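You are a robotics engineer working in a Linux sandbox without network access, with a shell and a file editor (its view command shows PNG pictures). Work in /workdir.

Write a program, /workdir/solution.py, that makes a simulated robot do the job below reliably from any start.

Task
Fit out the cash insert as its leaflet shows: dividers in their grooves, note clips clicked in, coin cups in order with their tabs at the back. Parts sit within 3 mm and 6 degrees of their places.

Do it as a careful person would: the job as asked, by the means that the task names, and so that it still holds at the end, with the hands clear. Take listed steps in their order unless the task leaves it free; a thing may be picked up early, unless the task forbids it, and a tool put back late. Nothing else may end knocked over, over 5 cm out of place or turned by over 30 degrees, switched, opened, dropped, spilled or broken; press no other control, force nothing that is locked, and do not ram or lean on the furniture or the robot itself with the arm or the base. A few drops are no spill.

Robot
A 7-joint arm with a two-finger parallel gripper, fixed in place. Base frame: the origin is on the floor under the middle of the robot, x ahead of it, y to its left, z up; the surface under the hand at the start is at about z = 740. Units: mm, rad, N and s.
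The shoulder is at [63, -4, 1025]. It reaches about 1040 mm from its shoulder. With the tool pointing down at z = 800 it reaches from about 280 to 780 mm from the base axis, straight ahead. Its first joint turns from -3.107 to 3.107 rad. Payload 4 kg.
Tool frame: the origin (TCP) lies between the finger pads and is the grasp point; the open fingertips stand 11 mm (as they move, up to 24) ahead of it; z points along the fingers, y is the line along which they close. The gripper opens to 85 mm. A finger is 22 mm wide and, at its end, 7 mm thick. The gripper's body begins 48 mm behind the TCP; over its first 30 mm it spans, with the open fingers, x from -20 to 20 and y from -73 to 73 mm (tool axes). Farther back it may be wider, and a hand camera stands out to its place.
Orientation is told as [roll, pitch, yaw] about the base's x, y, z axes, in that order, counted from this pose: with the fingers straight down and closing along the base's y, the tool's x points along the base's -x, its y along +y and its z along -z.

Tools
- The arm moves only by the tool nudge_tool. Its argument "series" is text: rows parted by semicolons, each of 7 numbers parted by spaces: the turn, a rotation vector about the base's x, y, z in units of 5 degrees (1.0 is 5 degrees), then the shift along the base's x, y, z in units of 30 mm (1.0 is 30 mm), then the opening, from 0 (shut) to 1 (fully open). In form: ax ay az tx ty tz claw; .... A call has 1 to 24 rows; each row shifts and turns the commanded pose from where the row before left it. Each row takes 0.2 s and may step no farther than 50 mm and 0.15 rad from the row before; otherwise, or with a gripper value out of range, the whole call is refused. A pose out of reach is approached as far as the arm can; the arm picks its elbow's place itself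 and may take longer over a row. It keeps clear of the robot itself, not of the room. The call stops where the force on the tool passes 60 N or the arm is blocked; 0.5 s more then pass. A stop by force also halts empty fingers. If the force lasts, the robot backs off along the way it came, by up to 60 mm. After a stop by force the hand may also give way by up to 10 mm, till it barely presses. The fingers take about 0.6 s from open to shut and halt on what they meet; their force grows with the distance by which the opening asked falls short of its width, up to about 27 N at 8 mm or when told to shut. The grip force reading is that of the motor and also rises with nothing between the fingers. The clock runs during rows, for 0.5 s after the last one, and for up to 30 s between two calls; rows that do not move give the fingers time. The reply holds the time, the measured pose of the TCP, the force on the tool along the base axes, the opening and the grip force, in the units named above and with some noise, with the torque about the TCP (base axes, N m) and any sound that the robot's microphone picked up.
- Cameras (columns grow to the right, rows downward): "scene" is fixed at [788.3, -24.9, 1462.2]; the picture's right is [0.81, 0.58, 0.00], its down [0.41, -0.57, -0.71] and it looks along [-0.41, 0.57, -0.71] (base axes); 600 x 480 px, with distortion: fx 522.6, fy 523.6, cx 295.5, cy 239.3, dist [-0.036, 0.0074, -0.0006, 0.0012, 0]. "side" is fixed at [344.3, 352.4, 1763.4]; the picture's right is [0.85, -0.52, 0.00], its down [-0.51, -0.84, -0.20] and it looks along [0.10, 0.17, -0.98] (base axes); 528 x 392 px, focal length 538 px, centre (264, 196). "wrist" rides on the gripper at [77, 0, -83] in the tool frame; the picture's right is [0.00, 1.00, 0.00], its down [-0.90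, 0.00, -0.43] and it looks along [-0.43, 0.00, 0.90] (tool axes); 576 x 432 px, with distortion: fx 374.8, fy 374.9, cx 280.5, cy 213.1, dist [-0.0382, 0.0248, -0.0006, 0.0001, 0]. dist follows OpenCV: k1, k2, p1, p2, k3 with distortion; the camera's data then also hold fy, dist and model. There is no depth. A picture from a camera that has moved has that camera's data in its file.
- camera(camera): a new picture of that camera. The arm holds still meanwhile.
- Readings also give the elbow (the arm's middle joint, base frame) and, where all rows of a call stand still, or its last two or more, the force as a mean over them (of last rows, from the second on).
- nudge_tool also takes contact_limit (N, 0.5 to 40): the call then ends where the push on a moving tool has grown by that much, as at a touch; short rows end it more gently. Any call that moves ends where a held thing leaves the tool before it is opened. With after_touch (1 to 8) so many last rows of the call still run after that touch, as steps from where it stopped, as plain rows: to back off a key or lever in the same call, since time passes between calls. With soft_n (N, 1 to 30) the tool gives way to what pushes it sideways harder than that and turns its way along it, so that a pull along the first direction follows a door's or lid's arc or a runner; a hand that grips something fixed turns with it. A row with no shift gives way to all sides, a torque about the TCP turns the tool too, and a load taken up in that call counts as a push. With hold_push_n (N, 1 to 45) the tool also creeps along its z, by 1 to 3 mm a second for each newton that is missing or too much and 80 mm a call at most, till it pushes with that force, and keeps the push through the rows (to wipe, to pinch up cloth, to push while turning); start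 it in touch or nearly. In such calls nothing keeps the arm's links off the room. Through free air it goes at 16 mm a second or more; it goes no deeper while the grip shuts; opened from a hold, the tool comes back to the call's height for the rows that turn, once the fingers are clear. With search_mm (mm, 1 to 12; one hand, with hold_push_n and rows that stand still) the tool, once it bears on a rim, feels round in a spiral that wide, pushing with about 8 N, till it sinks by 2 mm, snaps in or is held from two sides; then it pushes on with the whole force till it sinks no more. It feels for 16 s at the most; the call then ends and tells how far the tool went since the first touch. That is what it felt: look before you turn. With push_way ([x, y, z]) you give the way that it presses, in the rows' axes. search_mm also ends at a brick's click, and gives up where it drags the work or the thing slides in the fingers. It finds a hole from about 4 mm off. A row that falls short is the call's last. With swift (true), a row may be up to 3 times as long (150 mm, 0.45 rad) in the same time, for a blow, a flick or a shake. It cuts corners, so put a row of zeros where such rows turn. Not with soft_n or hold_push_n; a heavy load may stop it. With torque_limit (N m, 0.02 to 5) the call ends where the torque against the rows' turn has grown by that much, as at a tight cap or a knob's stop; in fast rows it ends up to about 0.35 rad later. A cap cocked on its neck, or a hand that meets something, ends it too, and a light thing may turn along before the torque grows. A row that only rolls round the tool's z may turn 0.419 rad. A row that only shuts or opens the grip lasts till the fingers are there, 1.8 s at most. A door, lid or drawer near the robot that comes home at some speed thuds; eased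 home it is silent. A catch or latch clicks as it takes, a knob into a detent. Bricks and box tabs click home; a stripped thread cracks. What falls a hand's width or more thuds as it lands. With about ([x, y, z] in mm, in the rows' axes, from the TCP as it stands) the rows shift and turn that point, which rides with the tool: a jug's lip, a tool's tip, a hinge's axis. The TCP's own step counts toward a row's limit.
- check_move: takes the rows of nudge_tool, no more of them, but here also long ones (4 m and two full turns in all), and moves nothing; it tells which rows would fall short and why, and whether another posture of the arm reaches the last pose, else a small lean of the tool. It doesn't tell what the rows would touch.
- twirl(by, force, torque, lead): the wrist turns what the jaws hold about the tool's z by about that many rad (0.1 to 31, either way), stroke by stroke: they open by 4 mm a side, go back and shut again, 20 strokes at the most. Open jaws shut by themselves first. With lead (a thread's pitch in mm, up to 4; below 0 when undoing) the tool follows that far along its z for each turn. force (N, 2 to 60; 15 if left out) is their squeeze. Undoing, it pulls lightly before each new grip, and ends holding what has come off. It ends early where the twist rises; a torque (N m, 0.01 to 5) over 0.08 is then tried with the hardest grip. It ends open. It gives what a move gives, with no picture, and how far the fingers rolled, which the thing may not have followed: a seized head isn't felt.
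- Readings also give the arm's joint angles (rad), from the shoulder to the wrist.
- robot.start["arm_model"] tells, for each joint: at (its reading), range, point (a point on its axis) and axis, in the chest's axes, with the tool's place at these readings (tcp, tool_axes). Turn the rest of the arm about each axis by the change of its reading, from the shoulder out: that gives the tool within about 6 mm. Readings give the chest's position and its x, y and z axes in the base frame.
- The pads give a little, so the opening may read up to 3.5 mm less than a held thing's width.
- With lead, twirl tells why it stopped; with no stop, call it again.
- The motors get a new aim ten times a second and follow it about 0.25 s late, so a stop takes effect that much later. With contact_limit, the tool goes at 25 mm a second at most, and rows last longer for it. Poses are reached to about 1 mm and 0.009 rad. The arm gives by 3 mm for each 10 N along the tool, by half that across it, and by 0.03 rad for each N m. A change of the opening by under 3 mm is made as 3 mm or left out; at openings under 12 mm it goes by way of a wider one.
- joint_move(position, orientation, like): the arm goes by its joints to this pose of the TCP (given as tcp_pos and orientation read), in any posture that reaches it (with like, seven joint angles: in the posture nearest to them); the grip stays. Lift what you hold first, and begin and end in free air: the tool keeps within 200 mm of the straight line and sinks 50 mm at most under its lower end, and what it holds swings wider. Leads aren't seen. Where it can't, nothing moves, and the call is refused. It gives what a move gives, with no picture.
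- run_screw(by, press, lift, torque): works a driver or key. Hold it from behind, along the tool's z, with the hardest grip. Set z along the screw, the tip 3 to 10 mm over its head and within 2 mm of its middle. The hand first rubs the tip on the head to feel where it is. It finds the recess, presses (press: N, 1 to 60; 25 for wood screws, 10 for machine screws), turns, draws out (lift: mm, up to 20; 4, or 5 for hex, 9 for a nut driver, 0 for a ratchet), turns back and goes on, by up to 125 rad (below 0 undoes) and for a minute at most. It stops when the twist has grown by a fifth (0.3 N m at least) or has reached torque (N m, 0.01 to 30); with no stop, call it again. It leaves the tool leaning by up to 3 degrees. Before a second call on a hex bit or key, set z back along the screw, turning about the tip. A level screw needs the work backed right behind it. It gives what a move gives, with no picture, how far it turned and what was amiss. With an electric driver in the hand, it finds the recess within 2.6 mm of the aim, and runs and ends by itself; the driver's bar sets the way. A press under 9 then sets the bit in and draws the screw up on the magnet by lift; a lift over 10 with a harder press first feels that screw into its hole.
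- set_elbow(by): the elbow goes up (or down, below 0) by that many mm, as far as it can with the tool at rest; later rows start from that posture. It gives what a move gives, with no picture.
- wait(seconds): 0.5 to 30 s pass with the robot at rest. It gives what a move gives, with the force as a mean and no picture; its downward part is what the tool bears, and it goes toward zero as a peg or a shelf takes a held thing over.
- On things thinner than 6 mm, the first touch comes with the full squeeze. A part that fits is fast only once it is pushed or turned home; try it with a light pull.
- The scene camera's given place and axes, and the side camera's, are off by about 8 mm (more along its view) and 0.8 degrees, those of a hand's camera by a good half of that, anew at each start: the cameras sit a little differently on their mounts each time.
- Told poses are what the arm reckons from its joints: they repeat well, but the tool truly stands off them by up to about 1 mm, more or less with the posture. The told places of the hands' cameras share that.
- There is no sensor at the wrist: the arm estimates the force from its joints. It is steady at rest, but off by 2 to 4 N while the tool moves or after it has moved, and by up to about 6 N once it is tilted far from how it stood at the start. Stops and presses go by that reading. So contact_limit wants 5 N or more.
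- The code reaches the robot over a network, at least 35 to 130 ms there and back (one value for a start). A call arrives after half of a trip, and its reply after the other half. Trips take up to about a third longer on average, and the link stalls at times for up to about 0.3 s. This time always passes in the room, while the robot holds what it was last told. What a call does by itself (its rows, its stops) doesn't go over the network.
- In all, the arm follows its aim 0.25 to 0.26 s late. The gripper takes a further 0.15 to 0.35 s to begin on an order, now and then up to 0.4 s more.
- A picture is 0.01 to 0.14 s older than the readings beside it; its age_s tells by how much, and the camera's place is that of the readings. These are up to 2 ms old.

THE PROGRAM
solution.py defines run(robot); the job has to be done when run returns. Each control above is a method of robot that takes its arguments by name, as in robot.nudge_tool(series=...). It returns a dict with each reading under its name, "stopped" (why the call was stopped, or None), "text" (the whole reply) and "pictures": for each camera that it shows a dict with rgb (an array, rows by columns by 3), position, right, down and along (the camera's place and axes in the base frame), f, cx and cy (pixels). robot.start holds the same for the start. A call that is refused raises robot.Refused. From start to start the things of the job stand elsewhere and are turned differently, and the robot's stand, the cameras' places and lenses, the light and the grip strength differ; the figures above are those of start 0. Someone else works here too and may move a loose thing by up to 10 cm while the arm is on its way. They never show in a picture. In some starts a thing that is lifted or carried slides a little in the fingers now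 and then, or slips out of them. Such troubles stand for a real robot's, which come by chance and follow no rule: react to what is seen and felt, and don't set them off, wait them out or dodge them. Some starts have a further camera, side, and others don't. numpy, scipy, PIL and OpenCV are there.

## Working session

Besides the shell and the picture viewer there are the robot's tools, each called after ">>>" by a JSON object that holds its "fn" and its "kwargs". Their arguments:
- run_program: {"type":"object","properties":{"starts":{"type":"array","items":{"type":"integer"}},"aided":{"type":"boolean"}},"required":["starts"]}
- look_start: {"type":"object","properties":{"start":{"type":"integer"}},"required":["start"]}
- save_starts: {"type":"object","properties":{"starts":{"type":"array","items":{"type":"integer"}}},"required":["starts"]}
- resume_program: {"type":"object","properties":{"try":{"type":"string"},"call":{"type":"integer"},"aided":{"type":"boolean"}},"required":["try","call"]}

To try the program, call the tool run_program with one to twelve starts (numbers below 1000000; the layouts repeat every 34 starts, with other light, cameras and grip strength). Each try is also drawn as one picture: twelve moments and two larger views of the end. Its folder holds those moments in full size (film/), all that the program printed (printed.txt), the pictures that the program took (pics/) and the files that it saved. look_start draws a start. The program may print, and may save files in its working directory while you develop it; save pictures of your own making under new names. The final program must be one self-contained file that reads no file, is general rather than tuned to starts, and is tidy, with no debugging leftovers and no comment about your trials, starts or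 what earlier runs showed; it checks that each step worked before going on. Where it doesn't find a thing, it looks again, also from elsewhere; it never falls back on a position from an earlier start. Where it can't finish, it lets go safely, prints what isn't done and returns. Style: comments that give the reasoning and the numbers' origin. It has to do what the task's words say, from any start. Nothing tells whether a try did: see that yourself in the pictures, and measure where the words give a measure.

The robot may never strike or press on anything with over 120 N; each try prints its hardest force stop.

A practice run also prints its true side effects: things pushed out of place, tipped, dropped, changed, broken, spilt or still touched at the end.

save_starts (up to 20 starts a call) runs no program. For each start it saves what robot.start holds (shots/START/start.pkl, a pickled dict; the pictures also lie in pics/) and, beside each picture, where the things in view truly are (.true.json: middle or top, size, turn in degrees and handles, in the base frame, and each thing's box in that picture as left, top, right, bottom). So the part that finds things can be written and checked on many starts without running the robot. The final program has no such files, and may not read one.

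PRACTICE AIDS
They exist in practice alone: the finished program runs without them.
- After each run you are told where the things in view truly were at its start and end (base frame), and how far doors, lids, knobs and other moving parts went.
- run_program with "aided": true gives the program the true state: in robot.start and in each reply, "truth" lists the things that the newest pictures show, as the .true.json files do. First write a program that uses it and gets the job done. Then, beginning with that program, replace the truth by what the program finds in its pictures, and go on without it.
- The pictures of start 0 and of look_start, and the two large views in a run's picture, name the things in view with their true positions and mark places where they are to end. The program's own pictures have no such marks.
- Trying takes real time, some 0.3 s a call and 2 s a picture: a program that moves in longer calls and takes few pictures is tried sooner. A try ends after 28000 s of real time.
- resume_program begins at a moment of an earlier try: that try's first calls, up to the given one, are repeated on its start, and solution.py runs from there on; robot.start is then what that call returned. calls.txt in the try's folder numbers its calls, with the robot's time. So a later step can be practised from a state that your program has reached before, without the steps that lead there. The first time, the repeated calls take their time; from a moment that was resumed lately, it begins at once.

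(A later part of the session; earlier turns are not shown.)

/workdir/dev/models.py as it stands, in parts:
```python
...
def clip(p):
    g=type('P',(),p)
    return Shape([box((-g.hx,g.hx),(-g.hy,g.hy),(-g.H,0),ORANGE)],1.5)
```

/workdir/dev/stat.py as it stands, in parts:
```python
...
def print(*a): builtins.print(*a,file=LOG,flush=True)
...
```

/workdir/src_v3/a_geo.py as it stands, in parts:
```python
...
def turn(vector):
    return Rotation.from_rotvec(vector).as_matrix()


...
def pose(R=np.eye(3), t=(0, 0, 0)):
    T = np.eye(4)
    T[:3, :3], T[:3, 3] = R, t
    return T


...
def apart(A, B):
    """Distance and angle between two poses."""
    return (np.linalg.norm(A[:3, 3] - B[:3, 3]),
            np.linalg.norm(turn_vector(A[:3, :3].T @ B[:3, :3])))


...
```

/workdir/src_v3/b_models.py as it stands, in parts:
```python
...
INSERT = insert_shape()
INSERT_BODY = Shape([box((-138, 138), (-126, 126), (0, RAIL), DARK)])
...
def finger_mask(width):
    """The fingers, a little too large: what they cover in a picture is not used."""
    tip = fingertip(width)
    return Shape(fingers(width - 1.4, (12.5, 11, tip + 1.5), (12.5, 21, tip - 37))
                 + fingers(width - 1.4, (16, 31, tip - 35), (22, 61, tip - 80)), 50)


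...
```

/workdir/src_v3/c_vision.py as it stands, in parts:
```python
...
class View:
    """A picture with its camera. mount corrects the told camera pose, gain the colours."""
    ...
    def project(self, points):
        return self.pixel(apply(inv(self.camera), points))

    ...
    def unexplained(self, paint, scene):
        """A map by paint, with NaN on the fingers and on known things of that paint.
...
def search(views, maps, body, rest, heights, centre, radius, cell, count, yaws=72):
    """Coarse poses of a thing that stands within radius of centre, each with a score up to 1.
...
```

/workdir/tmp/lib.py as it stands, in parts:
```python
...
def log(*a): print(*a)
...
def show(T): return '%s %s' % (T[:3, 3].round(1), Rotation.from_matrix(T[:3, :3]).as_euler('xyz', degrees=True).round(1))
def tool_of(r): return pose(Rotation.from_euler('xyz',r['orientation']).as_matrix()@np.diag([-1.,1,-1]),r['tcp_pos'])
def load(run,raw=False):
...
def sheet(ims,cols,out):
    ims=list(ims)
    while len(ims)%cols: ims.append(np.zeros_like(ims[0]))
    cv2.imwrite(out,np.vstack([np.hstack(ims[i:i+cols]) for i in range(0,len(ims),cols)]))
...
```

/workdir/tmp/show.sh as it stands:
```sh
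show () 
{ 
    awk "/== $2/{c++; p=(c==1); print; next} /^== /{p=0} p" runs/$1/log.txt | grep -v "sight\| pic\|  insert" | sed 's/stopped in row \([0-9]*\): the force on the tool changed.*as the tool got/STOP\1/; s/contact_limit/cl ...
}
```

```bash
cd /workdir; . tmp/show.sh; show 020_start114 "green coin cup" | cut -c1-200 | head -20; show 020_start123 "green coin cup" | cut -c1-200 | head -20; head -30 runs/020_start119/log.txt | cut -c1-200; head -30 runs/020_start122/log.txt | cut -c1-200
```

```text
== green coin cup
   #261 t358 [155.6, 578.4, 916.6] F [1.1, 2.2, -0.7] w 84.8 0.1   
   #263 t360 [64.2, 586.1, 915.8] F [0.0, 2.2, -1.0] w 84.8 0.0   
  plan 0 home tilts [0.1 0.1]
   #265 t364 [131.4, 584.3, 843.7] F [-0.4, 1.3, 1.0] w 42.9 0.1   
  approach [109.2 558.7 743.6] [ -0. 0.  -50.8] 0.19 [ 4.31 -2.57  0.02] TRUE [-1.1 41.9  0.4] tilt 0 z 769.0
MISSED
AGAIN green coin cup
   #267 t366 [162.0, 585.4, 925.3] F [-1.2, 2.0, -0.5] w 85.1 0.0   
   #269 t368 [59.1, 593.7, 925.6] F [-0.8, 2.1, -0.3] w 85.1 0.0   
   #271 t370 [102.0, 569.5, 934.6] F [-1.1, 0.2, -0.4] w 85.1 0.1   
TRACE 1.07 0.45 [140.5 584.6 743.9] [ -0.2  -0.2 -50.6] TRUE [-0.7  1.2  0.1] tilt 0 z 769.0
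  plan 0 home tilts [0.1 0.1]
   #273 t381 [163.9, 605.0, 843.9] F [-0.8, -0.2, -1.7] w 42.9 0.1   
  approach [140.4 584.4 743.9] [ -0.1  -0.1 -50.5] 0.5 [ 0.08 -0.14 -0.01] TRUE [-0.8  1.4  0.1] tilt 0 z 769.0
   #275 t382 [164.5, 604.4, 834.4] F [-0.7, 2.6, -0.7] w 42.9 0.0   
   #276 t384 [164.2, 604.1, 798.9] F [0.2, 0.5, 0.2] w 42.9 0.0 {'cl': 10}  
   #277 t386 [163.9, 604.3, 799.3] F [-1.2, 1.2, 0.9] w 33.9 35.8   
   #279 t387 [163.6, 603.7, 823.7] F [-1.5, 1.5, -1.0] w 33.9 35.3   
   #280 t388 [164.0, 604.2, 866.1] F [-0.7, 2.4, -1.2] w 33.9 35.3   
== green coin cup
   #261 t370 [263.8, 578.4, 916.7] F [1.1, 0.2, -0.2] w 85.0 0.1   
   #263 t372 [174.6, 602.3, 916.0] F [2.8, 1.4, 1.1] w 85.0 0.0   
  plan 0 home tilts [0.1 0.1]
   #265 t375 [235.4, 592.7, 845.2] F [1.7, -0.3, 1.1] w 42.9 0.0   
  approach [204.7 569.5 744. ] [ -0. 0.  -45.5] 0.1 [-5.19 -7.25  0.02] TRUE [-11.9  58.4   0.1] tilt 0 z 769.0
MISSED
AGAIN green coin cup
   #267 t377 [269.9, 583.8, 925.4] F [1.1, 0.6, 1.6] w 85.0 0.0   
   #269 t379 [170.6, 609.7, 925.0] F [3.0, 1.2, 1.8] w 85.0 0.0   
   #271 t381 [208.3, 577.7, 935.2] F [-0.2, 0.7, 0.9] w 85.0 0.1   
TRACE 1.04 0.42 [238.1 618.2 744.7] [ -0.4   0.1 -44.1] TRUE [-0.7  0.4 -0.7] tilt 0 z 769.0
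  plan 0 home tilts [0.09 0.1 ]
   #273 t392 [259.8, 640.5, 845.2] F [1.2, 1.3, -0.6] w 43.3 0.0   
  approach [238.3 618.8 744.7] [ -0.3   0.1 -44.1] 0.47 [-0.28  0.57 -0.  ] TRUE [-0.4 -0.2 -0.7] tilt 0 z 769.0
   #275 t393 [260.2, 641.3, 835.6] F [2.2, 0.3, 1.1] w 43.3 0.1   
   #276 t395 [260.5, 641.2, 799.4] F [1.8, -0.8, 2.5] w 43.3 0.0 {'cl': 10}  
   #277 t397 [260.5, 641.2, 799.8] F [1.9, -0.9, 2.5] w 33.9 37.4   
   #279 t398 [260.5, 640.6, 824.3] F [0.7, 0.8, -1.2] w 33.9 38.1   
   #280 t400 [260.8, 641.3, 864.9] F [-0.2, 0.3, 0.5] w 33.9 37.7   
   #1 t8 [368.4, 443.8, 1083.5] F [0.6, -1.5, 0.8] w 85.0 0.0   
   #2 pic
spot [386.91 469.5  740.  ] 0.34
   #3 t10 [416.7, 406.4, 1081.5] F [-1.5, -1.0, 1.2] w 85.0 0.0   
   #4 pic
spot [437.47 432.33 740.  ] 0.2
   #5 t12 [315.7, 518.5, 1081.9] F [-1.1, -0.5, 0.0] w 85.0 0.1   
   #6 pic
spot [329.88 546.48 740.  ] 0.27
   #7 t16 [424.4, 296.4, 1082.3] F [0.0, -1.1, 0.6] w 85.0 0.1   
   #8 pic
spot [449.   317.64 740.  ] 0.82
   #9 t20 [374.5, 500.4, 951.6] F [-1.1, -1.4, 1.5] w 85.0 0.1   
   #10 pic
   #11 t24 [425.4, 464.4, 952.3] F [-1.6, 0.2, 1.7] w 85.0 0.1   
   #12 pic
calib [ 1.07  3.72 -1.06] [0.14 0.03 0.06] [392.5 469.2 740. ] [ -0.   0. -47.] [0.81 0.87 0.88]
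   #13 t28 [103.1, 637.2, 1062.0] F [-1.2, -2.3, 0.7] w 85.0 0.1   
   #14 pic
   #15 t30 [243.0, 535.2, 1063.6] F [-0.3, -3.5, -0.4] w 85.0 0.2   
   #16 pic
   #17 t32 [506.6, 352.3, 1061.8] F [-2.3, -1.5, -1.2] w 85.0 0.0   
   #18 pic
   #19 t34 [649.8, 256.3, 1061.8] F [-0.9, -2.4, 1.3] w 85.0 0.0   
   #20 pic
  sight divider [713.8 511.4 744. ] [-0.  -0.  40.9] 0.62 0.45
  sight divider [692.2 536.2 744. ] [ 0.  -0.  41.2] 0.57 0.52
  sight divider [632.6 429.  744. ] [  0.   -0.  134.4] 0.5 0.93
  sight divider [699.6 360.4 744. ] [  0.   -0.  134.4] 0.49 0.92
  sight divider [666.1 394.7 744. ] [  0.   -0.  134.4] 0.46 0.93
   #1 t8 [277.2, 335.8, 1081.4] F [-0.7, 1.0, -0.4] w 85.3 0.0   
   #2 pic
spot [293.6  363.42 740.  ] 0.87
   #3 t10 [277.4, 336.1, 1105.1] F [-1.2, -0.5, -1.9] w 85.3 0.1   
   #4 t12 [304.5, 379.8, 1104.8] F [-0.4, -0.2, -2.2] w 85.3 0.1   
   #5 t13 [305.4, 380.4, 1104.5] F [0.8, 0.7, -1.1] w 85.3 0.1 {'position': [304.95594663937226, 379.93693497705664, 1105.0], 'orientation': [0.0, 0.30000000000000004, -2.1321664561697276], 'like': [1
UNWIND [0.965, 0.117, -0.028, 1.59, -0.007, 1.133, 0.023]
   #6 t16 [269.1, 396.1, 952.7] F [3.0, 0.5, -1.8] w 85.3 0.1   
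   #7 pic
   #8 t20 [322.7, 365.2, 953.1] F [-1.9, 1.5, -2.1] w 85.3 0.0   
   #9 pic
calib [ 2.24 -0.   -8.57] [-0.38  0.64  0.24] [294.3 364.1 739.9] [ -0. 0.  -51.3] [0.87 0.86 0.81]
   #10 t25 [2.0, 518.0, 1061.7] F [1.5, 1.6, 1.2] w 85.3 0.0   
   #11 pic
   #12 t26 [145.0, 422.0, 1062.7] F [0.0, 1.5, -1.8] w 85.3 0.0   
   #13 pic
   #14 t29 [412.1, 254.7, 1062.0] F [-0.6, 0.6, -1.7] w 85.3 0.1   
   #15 pic
   #16 t31 [560.8, 168.0, 1061.5] F [-1.1, 1.0, -1.2] w 85.3 0.1   
   #17 pic
  sight divider [539.1 298.9 743.9] [  0. 0.  143.8] 0.61 0.9
  sight divider [616.6 242.3 743.9] [ -0.   -0.  143.8] 0.6 0.89
  sight divider [577.8 270.5 743.9] [ -0. 0.  143.8] 0.59 0.9
  sight divider [612.8 435.6 743.9] [ 0.  -0.  45.1] 0.53 0.36
  sight divider [569.2 466.9 743.9] [ 0.  -0.  49.2] 0.48 0.27
  sight divider [528.  504.4 743.9] [ 0.  -0.  45.1] 0.43 0.32
  sight divider [432.3 625.5 743.9] [-0.  -0.  82.1] 0.39 0.1
  sight divider [522.5 276.4 743.9] [ -0. 0.  143.5] 0.39 0.51
  sight divider [651.  453.2 743.9] [ -0. 0.  153.9] 0.37 0.32
  sight divider [597.1 215.4 743.9] [ -0.   -0.  144.2] 0.37 0.55
```

```bash
cd /workdir; grep "sight clip\|^==\|urvey\|SURVEY" runs/020_start116/log.txt | awk '/sight/{if ($(NF)+$(NF-1)>0.7) print; next} {print}' | cut -c1-140 | head -50; cat tmp/pic.py; python3 tmp/pic.py 020_start119 2 4 6 8
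```

```text
  sight clip [508.  229.9 778.7] [  3.2  -0.1 -48.5] 0.69 0.66
  sight clip [587.4 140.  778.8] [  3.2  -0.1 -48.4] 0.59 0.63
  sight clip [534.5 199.9 778.8] [  3.2  -0.1 -48.6] 0.55 0.62
  sight clip [560.8 170.2 778.8] [  3.2  -0.1 -48.4] 0.54 0.63
survey ['cli', 'gre', 'blu', 'cli', 'div', 'cli', 'div', 'red', 'whi', 'cli', 'div', 'yel']
== divider 1
== divider 2
== divider 3
== note clip 1
  sight clip [561.  170.2 778.7] [  3.2  -0.1 -48.5] 0.58 0.54
  sight clip [534.7 200.  778.7] [  3.2  -0.1 -48.6] 0.54 0.58
  sight clip [508.4 230.2 778.8] [  3.2  -0.1 -48.5] 0.36 0.57
== note clip 2
  sight clip [587.5 140.1 778.8] [  3.2  -0.1 -48.6] 0.72 0.56
  sight clip [508.1 230.1 778.7] [  3.2  -0.1 -48.7] 0.62 0.64
  sight clip [561.  170.  778.8] [  3.2  -0.1 -48.6] 0.42 0.57
== note clip 3
  sight clip [508.2 229.5 778.7] [  3.2  -0.1 -48.4] 0.67 0.61
  sight clip [561.  169.6 778.8] [  3.2  -0.1 -48.5] 0.49 0.59
SURVEY ['cli', 'gre', 'blu', 'cli', 'red', 'whi', 'yel']
  sight clip [560.8 170.2 778.8] [  3.2  -0.1 -48.5] 0.78 0.56
  sight clip [508.1 230.1 778.7] [  3.2  -0.1 -48.5] 0.42 0.58
== note clip 4
  sight clip [508.  229.7 778.7] [  3.2  -0.1 -48.4] 0.69 0.65
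SURVEY ['cli', 'blu', 'gre', 'whi', 'red', 'yel']
  sight clip [508.4 230.1 778.8] [  3.2  -0.1 -48.5] 0.41 0.58
== white coin cup
== yellow coin cup
== green coin cup
== blue coin cup
== red coin cup
exec(open('tmp/lib.py').read())
V,sv,rec=load(sys.argv[1]); ims=[]
for n in map(int,sys.argv[2:]):
    n=min(V,key=lambda k:abs(k-n)); im=overlay(V[n],[],scale=1); cv2.putText(im,str(n),(5,20),0,0.7,(0,255,255),2); ims.append(im)
sheet(ims,min(len(ims),2 if len(ims)<=4 else 3),'tmp/a.png')
```

View /workdir/tmp/a.png

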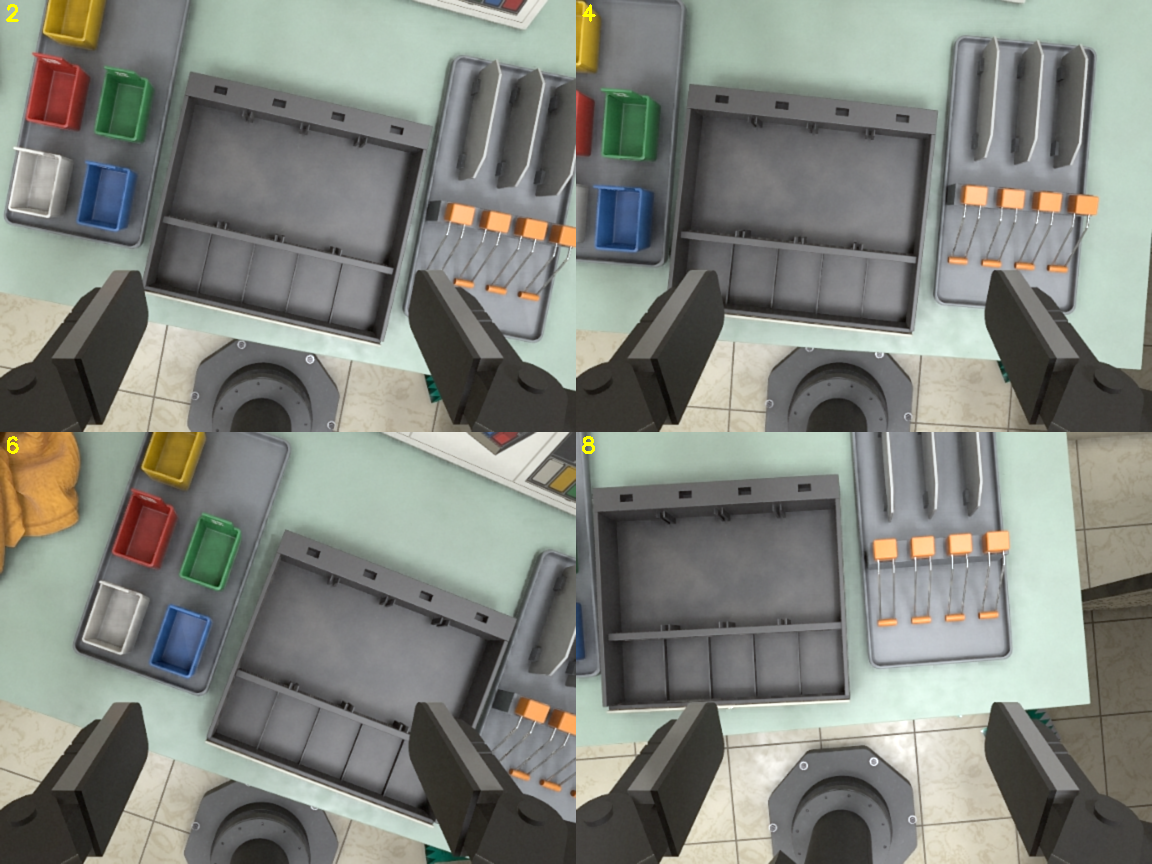

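```bash
cd /workdir; cat tmp/lib.py; grep -n "pic" runs/020_start116/log.txt | sed -n 1,12p; grep -n "== note clip 1" -A6 runs/020_start116/log.txt | cut -c1-100; python3 tmp/pic.py 020_start116 2 12 100 102
```

```text
import sys,pickle,json,time,os,glob
for f in ['a_geo','b_models','c_vision','d_arm','e_parts','f_world','g_job']: exec(compile(open(f'src/{f}.py').read(),f,'exec'))
np.set_printoptions(suppress=True,linewidth=220,precision=2,legacy='1.25')
NAMES=('spare cash insert','note divider','note clip','coin cup')
def log(*a): print(*a)
def save(**k): pass
def note(*a,**k): pass
def true_part(*a): return ''
PARTS={p.name:p for p in [kind(n) for kind,c in ((Divider,3),(Clip,4),(Cup,5)) for n in range(c)]}
def show(T): return '%s %s' % (T[:3, 3].round(1), Rotation.from_matrix(T[:3, :3]).as_euler('xyz', degrees=True).round(1))
def tool_of(r): return pose(Rotation.from_euler('xyz',r['orientation']).as_matrix()@np.diag([-1.,1,-1]),r['tcp_pos'])
def load(run,raw=False):
    rec,sv=pickle.load(open(f'runs/{run}/log.pkl','rb')); V={}; now=rec[0][2]
    for n,(name,k,out) in enumerate(rec):
        if name=='camera' and 'wrist' in out['pictures']:
            a=() if raw or 'mount' not in sv else (sv['mount'],sv['gain'])
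            v=View(out['pictures']['wrist'],*a,fingers=[(finger_mask(now['grip_width']),tool_of(now))])
            v.tool=tool_of(now); v.w=now['grip_width']; v.truth=[t for t in out.get('truth',[]) if t['name'] in NAMES]; V[n]=v
        elif name!='camera' and out: now=out
    return V,sv,rec
def sheet(ims,cols,out):
    ims=list(ims)
    while len(ims)%cols: ims.append(np.zeros_like(ims[0]))
    cv2.imwrite(out,np.vstack([np.hstack(ims[i:i+cols]) for i in range(0,len(ims),cols)]))
def overlay(v,items,others=(),scale=2,ground=TRAY,gamma=0.8):
    im=(255*np.clip(cv2.resize(v.image,None,fx=scale,fy=scale,interpolation=cv2.INTER_CUBIC)/255.,0,1)**gamma).astype(np.uint8)[...,::-1].copy()
    for shape,T in items:
        P,pull,firm,where=v.measure(shape,T,list(others),ground,2)
        if not len(P): continue
        o,w=pair(np.zeros((len(P),6)),firm,where,2,np.ones(6))
        for p,x in zip(v.project(P),w):
            c=(0,255,0) if x>0.5 else (0,200,255) if x>0.2 else (0,0,255)
            cv2.circle(im,tuple(np.round(((p+0.5)*scale-0.5)*16).astype(int)),16,c,-1,cv2.LINE_AA,4)
    return im
def load_pics(run):
    V=[]
    for f in sorted(glob.glob(f'runs/{run}/pics/*_wrist.png'))[1:]:
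        p=json.load(open(f[:-3]+'json')); p['rgb']=cv2.imread(f)[...,::-1].copy(); v=View(p)
        C=pose(np.array([[0,1,0],[-0.9027,0,-0.4302],[-0.4302,0,0.9027]]).T,(77,0,-83))
        v.tool=v.camera@inv(C); v.fingers=[(finger_mask(85),v.tool)]; V.append(v)
    return V
def true0(s):
    L=[t for n in ('scene','side','wrist') for t in json.load(open(f'shots/{s%34}/pics/000_{n}.true.json'))['things'] if t['name'] in NAMES]
    out=[]
    for t in L:
        if all(t['centre']!=o['centre'] for o in out): out.append(t)
    return out
2:   #2 pic
5:   #4 pic
7:   #6 pic
10:   #8 pic
12:   #10 pic
14:   #12 pic
16:   #14 pic
75:   #16 pic
77:   #18 pic
93:   #20 pic
98:   #24 pic
102:   #28 pic
217:== note clip 1
218-   #99 t152 [519.9, 173.0, 918.6] F [-0.6, -0.1, -0.4] w 85.3 0.0   
219-   #100 pic
220-   #101 t153 [477.6, 257.1, 918.2] F [-0.8, -0.7, -1.6] w 85.3 0.3   
221-   #102 pic
222-  sight clip [561.  170.2 778.7] [  3.2  -0.1 -48.5] 0.58 0.54
223-  sight clip [534.7 200.  778.7] [  3.2  -0.1 -48.6] 0.54 0.58
```

View /workdir/tmp/a.png

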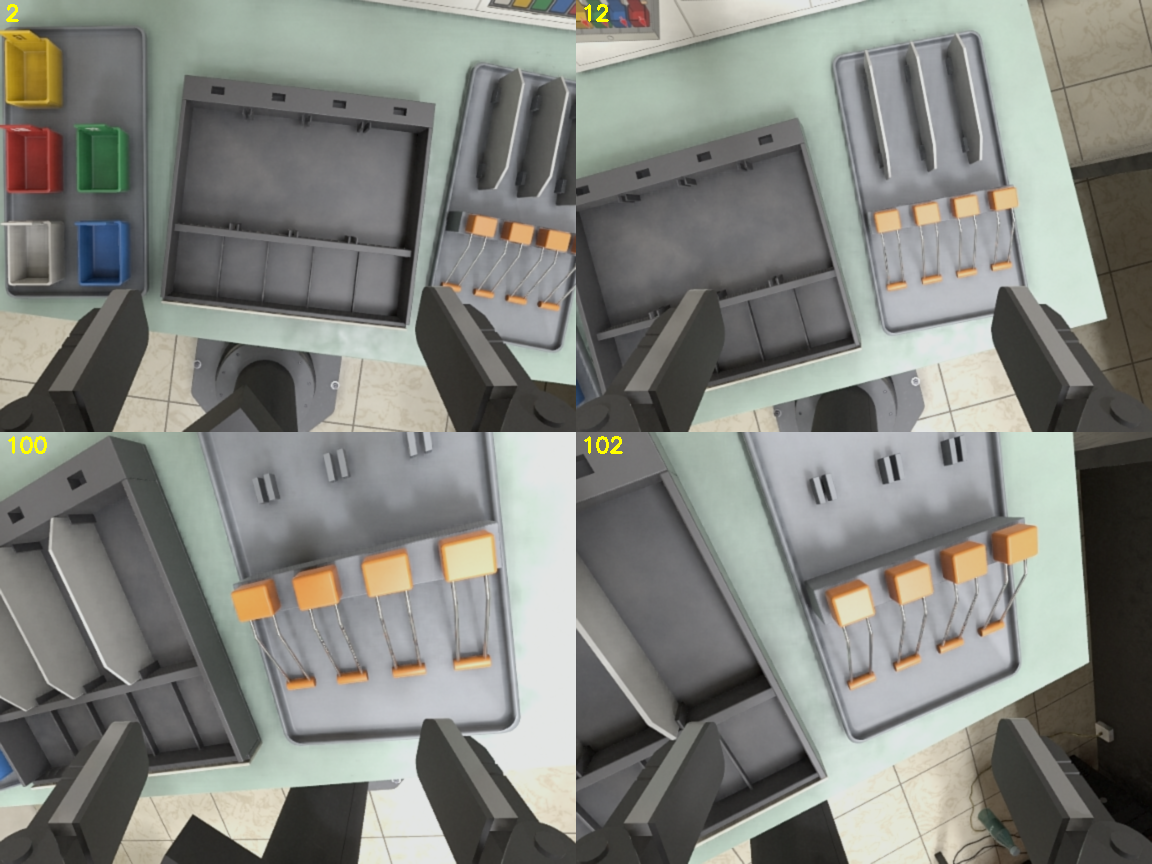

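```bash
cd /workdir; cat > tmp/r20.py <<'E'
exec(open('tmp/lib.py').read())
V,sv,rec=load('020_start116')
print(sv['gain'])
for n,pts in ((100,[(255,168),(318,155),(387,140),(468,122),(430,260),(540,200)]),(102,[(277,172),(335,148),(388,130),(440,112)])):
    raw=rec[n][2]['pictures']['wrist']['rgb']
    print([raw[y,x].tolist() for x,y in pts],raw.reshape(-1,3).max(0))
V,sv,rec=load('020_start119',raw=True); ims=[]
for n in (2,4,6,8):
    v=V[n]; m=v.unexplained(darkness,[])[0]; ims.append(np.uint8(255*np.nan_to_num(m,nan=0.2)))
    found=search([v],[m],INSERT_BODY,np.eye(4),[20],np.r_[393,469,740.],300,5,3)
    print(n,[(show(T),round(s,2)) for T,s in found])
sheet(ims,2,'tmp/a.png')
E
python3 tmp/r20.py
```

```text
[0.87 0.88 0.87]
[[253, 169, 74], [255, 172, 86], [255, 204, 133], [255, 245, 191], [211, 212, 220], [255, 255, 255]] [255 255 255]
[[255, 244, 207], [255, 222, 168], [254, 202, 129], [255, 197, 114]] [255 255 255]
2 [('[278. 599. 740.] [  0.   0. 135.]', 0.3), ('[318. 679. 740.] [ 0.  0. 80.]', 0.2), ('[343. 529. 740.] [  0.   0. 130.]', 0.19)]
4 [('[303. 579. 740.] [  0.   0. 130.]', 0.33), ('[273. 674. 740.] [  0.   0. 115.]', 0.24), ('[363. 509. 740.] [  0.   0. 130.]', 0.22)]
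6 [('[283. 624. 740.] [  0.   0. 120.]', 0.27), ('[228. 729. 740.] [ 0.  0. 45.]', 0.19), ('[338. 549. 740.] [  0.   0. 120.]', 0.18)]
8 [('[393. 479. 740.] [  0.   0. 135.]', 0.39), ('[328. 549. 740.] [  0.   0. 135.]', 0.3), ('[278. 169. 740.] [  0.   0. 125.]', 0.17)]
```

View /workdir/tmp/a.png

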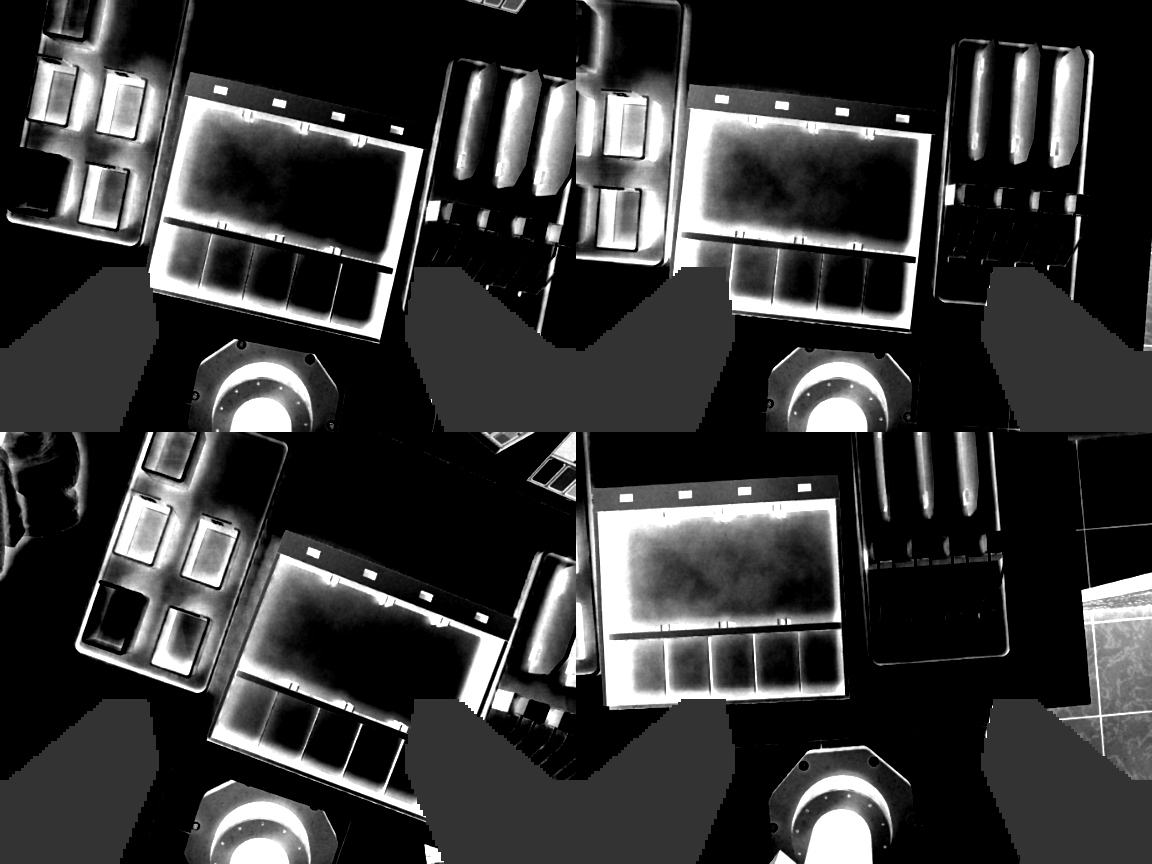

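```bash
cd /workdir; cat > tmp/r21.py <<'E'
exec(open('tmp/lib.py').read())
import os
if not os.path.exists('tmp/spot.pkl'):
    items=[]
    for d in sorted(glob.glob('runs/019_*')+glob.glob('runs/020_*')+glob.glob('runs/017_*')+glob.glob('runs/015_*')):
        rec,sv=pickle.load(open(d+'/log.pkl','rb'))
        if 'insert' not in sv: continue
        st=rec[0][2]; now=st; k=0
        for name,p in st['pictures'].items():
            if name!='wrist': items.append((d,name,p,None,sv['insert'],np.array(st['tcp_pos'])))
        for n,(name,kk,out) in enumerate(rec[:24]):
            if name=='camera':
                if now['tcp_pos'][2]>1040 and np.linalg.norm(np.array(now['tcp_pos'][:2])-sv['insert'][:2,3])<200: items.append((d,n,out['pictures']['wrist'],tool_of(now),sv['insert'],None))
            elif out and n: now=out
    pickle.dump(items,open('tmp/spot.pkl','wb'))
items=pickle.load(open('tmp/spot.pkl','rb'))
def mk(p,span,neutral):
    def f(image):
        grey=np.log(image.mean(2)+8); m=np.clip((np.percentile(grey,p)-grey)/span,0,1)
        if neutral:
            L=np.log(image+10); m=m*np.clip(2-np.ptp(L,axis=2)/neutral,0,1)
        return m
    return f
for args in [(50,0.7,0),(70,0.6,0),(80,0.6,0),(70,0.6,0.25),(80,0.6,0.25),(80,0.8,0.25),(88,0.8,0.25)]:
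    f=mk(*args); R={'wrist':[],'scene':[],'side':[]}
    for d,n,p,tool,T,hand_at in items:
        v=View(p,fingers=[(finger_mask(85),tool)] if tool is not None else [])
        m=v.unexplained(f,[])[0]
        found=search([v],[m],INSERT_BODY,np.eye(4),[20],np.r_[T[:2,3]+(40,-30),740.] if tool is not None else np.r_[hand_at[:2],740.],*((300,5,4) if tool is not None else (700,8,4)),yaws=36)
        e=[np.linalg.norm(F[:2,3]-T[:2,3]) for F,s in found]
        rank=next((i for i,x in enumerate(e) if x<30),9)
        R['wrist' if tool is not None else n].append(rank)
    print(args,{k:np.bincount(np.minimum(v,4),minlength=5).tolist() for k,v in R.items()},flush=True)
E
time python3 tmp/r21.py
```

```text
(50, 0.7, 0) {'wrist': [88, 8, 4, 1, 4], 'scene': [25, 5, 0, 0, 4], 'side': [24, 2, 4, 0, 4]}
(70, 0.6, 0) {'wrist': [89, 4, 3, 1, 8], 'scene': [27, 0, 0, 0, 7], 'side': [25, 3, 0, 0, 6]}
(80, 0.6, 0) {'wrist': [88, 6, 1, 0, 10], 'scene': [24, 2, 0, 0, 8], 'side': [18, 8, 1, 0, 7]}
(70, 0.6, 0.25) {'wrist': [88, 1, 2, 0, 14], 'scene': [26, 0, 0, 0, 8], 'side': [24, 1, 1, 0, 8]}
(80, 0.6, 0.25) {'wrist': [79, 7, 2, 0, 17], 'scene': [21, 2, 0, 0, 11], 'side': [20, 6, 0, 0, 8]}
(80, 0.8, 0.25) {'wrist': [86, 3, 2, 0, 14], 'scene': [27, 0, 0, 0, 7], 'side': [24, 2, 0, 1, 7]}
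(88, 0.8, 0.25) {'wrist': [79, 8, 2, 1, 15], 'scene': [23, 2, 0, 0, 9], 'side': [21, 4, 0, 0, 9]}
real	1m42.297s
user	1m39.482s
sys	0m2.007s
```

```bash
cd /workdir; cat > tmp/r22.py <<'E'
exec(open('tmp/lib.py').read())
items=pickle.load(open('tmp/spot.pkl','rb'))
def grid(half,cell):
    line = np.arange(-half, half + 1) * float(cell)
    return np.stack(np.meshgrid(line, line, [0.0]), -1)[:, :, 0]
def lines_of(image,soft):
    image = np.log(image + 30)
    slope = cv2.Sobel(image, -1, 1, 0) + 1j * cv2.Sobel(image, -1, 0, 1)
    return (slope ** 2).sum(2) / ((np.abs(slope) ** 2).sum(2) + soft)
def guesses(view,centre,radius,count,cell=2.5,blur=1.5,soft=0.15,z=35,zmin=29):
    half=int(radius/cell)+int(190/cell); ground=grid(half,cell)+centre
    L=lines_of(cv2.remap(view.image,np.float32(view.project(ground+(0,0,z))),None,cv2.INTER_LINEAR,borderMode=cv2.BORDER_REPLICATE),soft)
    L=gaussian_filter(L,blur)[::2,::2]; ground=ground[::2,::2]; cell*=2
    top=(INSERT.points[:,2]>zmin)&(np.abs(INSERT.ways[:,2])<0.1); n=int(190/cell)+1
    best,which=np.full(L.shape,-np.inf),np.zeros(L.shape)
    for yaw in np.arange(0,2*np.pi,np.pi/36):
        R=turn([0,0,yaw]); P=np.int32(np.rint(INSERT.points[top]@R.T/cell))+n; w=INSERT.ways[top]@R.T
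        K=np.zeros((2*n+1,2*n+1),np.complex64); K[P[:,1],P[:,0]]=-(w[:,0]+1j*w[:,1])**2
        K/=np.abs(K).sum()
        s=cv2.filter2D(np.float32(L.real),-1,K.real.copy(),borderType=cv2.BORDER_CONSTANT)+cv2.filter2D(np.float32(L.imag),-1,K.imag.copy(),borderType=cv2.BORDER_CONSTANT)
        which[s>best]=yaw; best=np.maximum(best,s)
    out=[]
    for _ in range(count):
        i=np.unravel_index(best.argmax(),best.shape); out.append((pose(turn([0,0,which[i]]),ground[i]),best[i]))
        best[np.linalg.norm(ground-ground[i],axis=2)<40]=-np.inf
    return out
for kw in [dict(),dict(soft=0.5),dict(soft=0.05),dict(blur=1),dict(zmin=12)]:
    R={'wrist':[],'scene':[],'side':[]}; marg=[]; t0=time.time(); bad=[]
    for d,n,p,tool,T,hand_at in items:
        v=View(p)
        found=guesses(v,np.r_[T[:2,3]+(40,-30),740.] if tool is not None else np.r_[hand_at[:2],740.],150 if tool is not None else 500,4,**kw)
        rank=next((i for i,(F,s) in enumerate(found) if np.linalg.norm(F[:2,3]-T[:2,3])<30 and apart(F,T)[1]<0.15),9)
        R['wrist' if tool is not None else n].append(rank)
        if tool is not None and rank==0: marg.append((found[0][1],found[0][1]/found[1][1]))
        if rank: bad.append((d[5:],n,rank))
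    print(kw,{k:np.bincount(np.minimum(v,4),minlength=5).tolist() for k,v in R.items()},np.percentile(marg,[0,10,50],axis=0).T,round(time.time()-t0),bad[:12],flush=True)
E
time python3 tmp/r22.py
```

```text
{} {'wrist': [94, 6, 2, 0, 3], 'scene': [33, 0, 0, 0, 1], 'side': [26, 1, 1, 0, 6]} [[0.33 0.37 0.41]
 [1.02 1.06 1.33]] 45 [('015_start22', 'side', 9), ('015_start3', 10, 2), ('015_start4', 'side', 1), ('015_start8', 10, 1), ('017_start22', 'side', 9), ('017_start7', 'side', 9), ('017_start7', 10, 1), ('019_start102', 'scene', 9), ('019_start105', 10, 2), ('019_start108', 'side', 2), ('019_start109', 12, 9), ('019_start111', 10, 1)]
{'soft': 0.5} {'wrist': [94, 8, 2, 0, 1], 'scene': [33, 0, 0, 1, 0], 'side': [29, 0, 0, 0, 5]} [[0.26 0.3  0.35]
 [1.01 1.08 1.36]] 46 [('015_start22', 'side', 9), ('015_start3', 10, 1), ('015_start8', 10, 1), ('017_start22', 'side', 9), ('017_start7', 'side', 9), ('017_start7', 10, 1), ('019_start102', 'scene', 3), ('019_start105', 10, 2), ('019_start107', 12, 2), ('019_start109', 12, 9), ('019_start111', 10, 1), ('020_start113', 'side', 9)]
{'soft': 0.05} {'wrist': [91, 8, 3, 0, 3], 'scene': [33, 0, 0, 0, 1], 'side': [25, 0, 0, 2, 7]} [[0.37 0.42 0.48]
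 [1.   1.06 1.27]] 46 [('015_start22', 'side', 9), ('015_start22', 12, 1), ('015_start3', 10, 2), ('015_start4', 'side', 3), ('017_start22', 'side', 9), ('017_start22', 12, 1), ('017_start7', 'side', 9), ('017_start7', 10, 1), ('019_start102', 'scene', 9), ('019_start102', 12, 1), ('019_start105', 10, 2), ('019_start108', 'side', 9)]
{'blur': 1} {'wrist': [93, 7, 1, 1, 3], 'scene': [33, 0, 0, 0, 1], 'side': [27, 1, 0, 0, 6]} [[0.34 0.39 0.44]
 [1.02 1.08 1.34]] 47 [('015_start22', 'side', 9), ('015_start3', 10, 1), ('015_start4', 'side', 1), ('015_start8', 10, 1), ('017_start22', 'side', 9), ('017_start7', 'side', 9), ('017_start7', 10, 1), ('019_start102', 'scene', 9), ('019_start105', 10, 2), ('019_start108', 12, 3), ('019_start109', 12, 9), ('019_start111', 10, 1)]
{'zmin': 12} {'wrist': [103, 0, 0, 0, 2], 'scene': [29, 3, 0, 1, 1], 'side': [28, 0, 1, 2, 3]} [[0.29 0.33 0.37]
 [1.06 1.18 1.41]] 46 [('015_start22', 'side', 9), ('015_start4', 'scene', 1), ('017_start22', 'side', 9), ('017_start7', 'side', 3), ('019_start102', 'scene', 3), ('019_start103', 'scene', 1), ('019_start106', 'scene', 1), ('019_start109', 12, 9), ('019_start112', 'scene', 9), ('020_start113', 'side', 3), ('020_start120', 12, 9), ('020_start121', 'side', 2)]
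real	3m50.580s
user	3m48.346s
sys	0m2.960s
```

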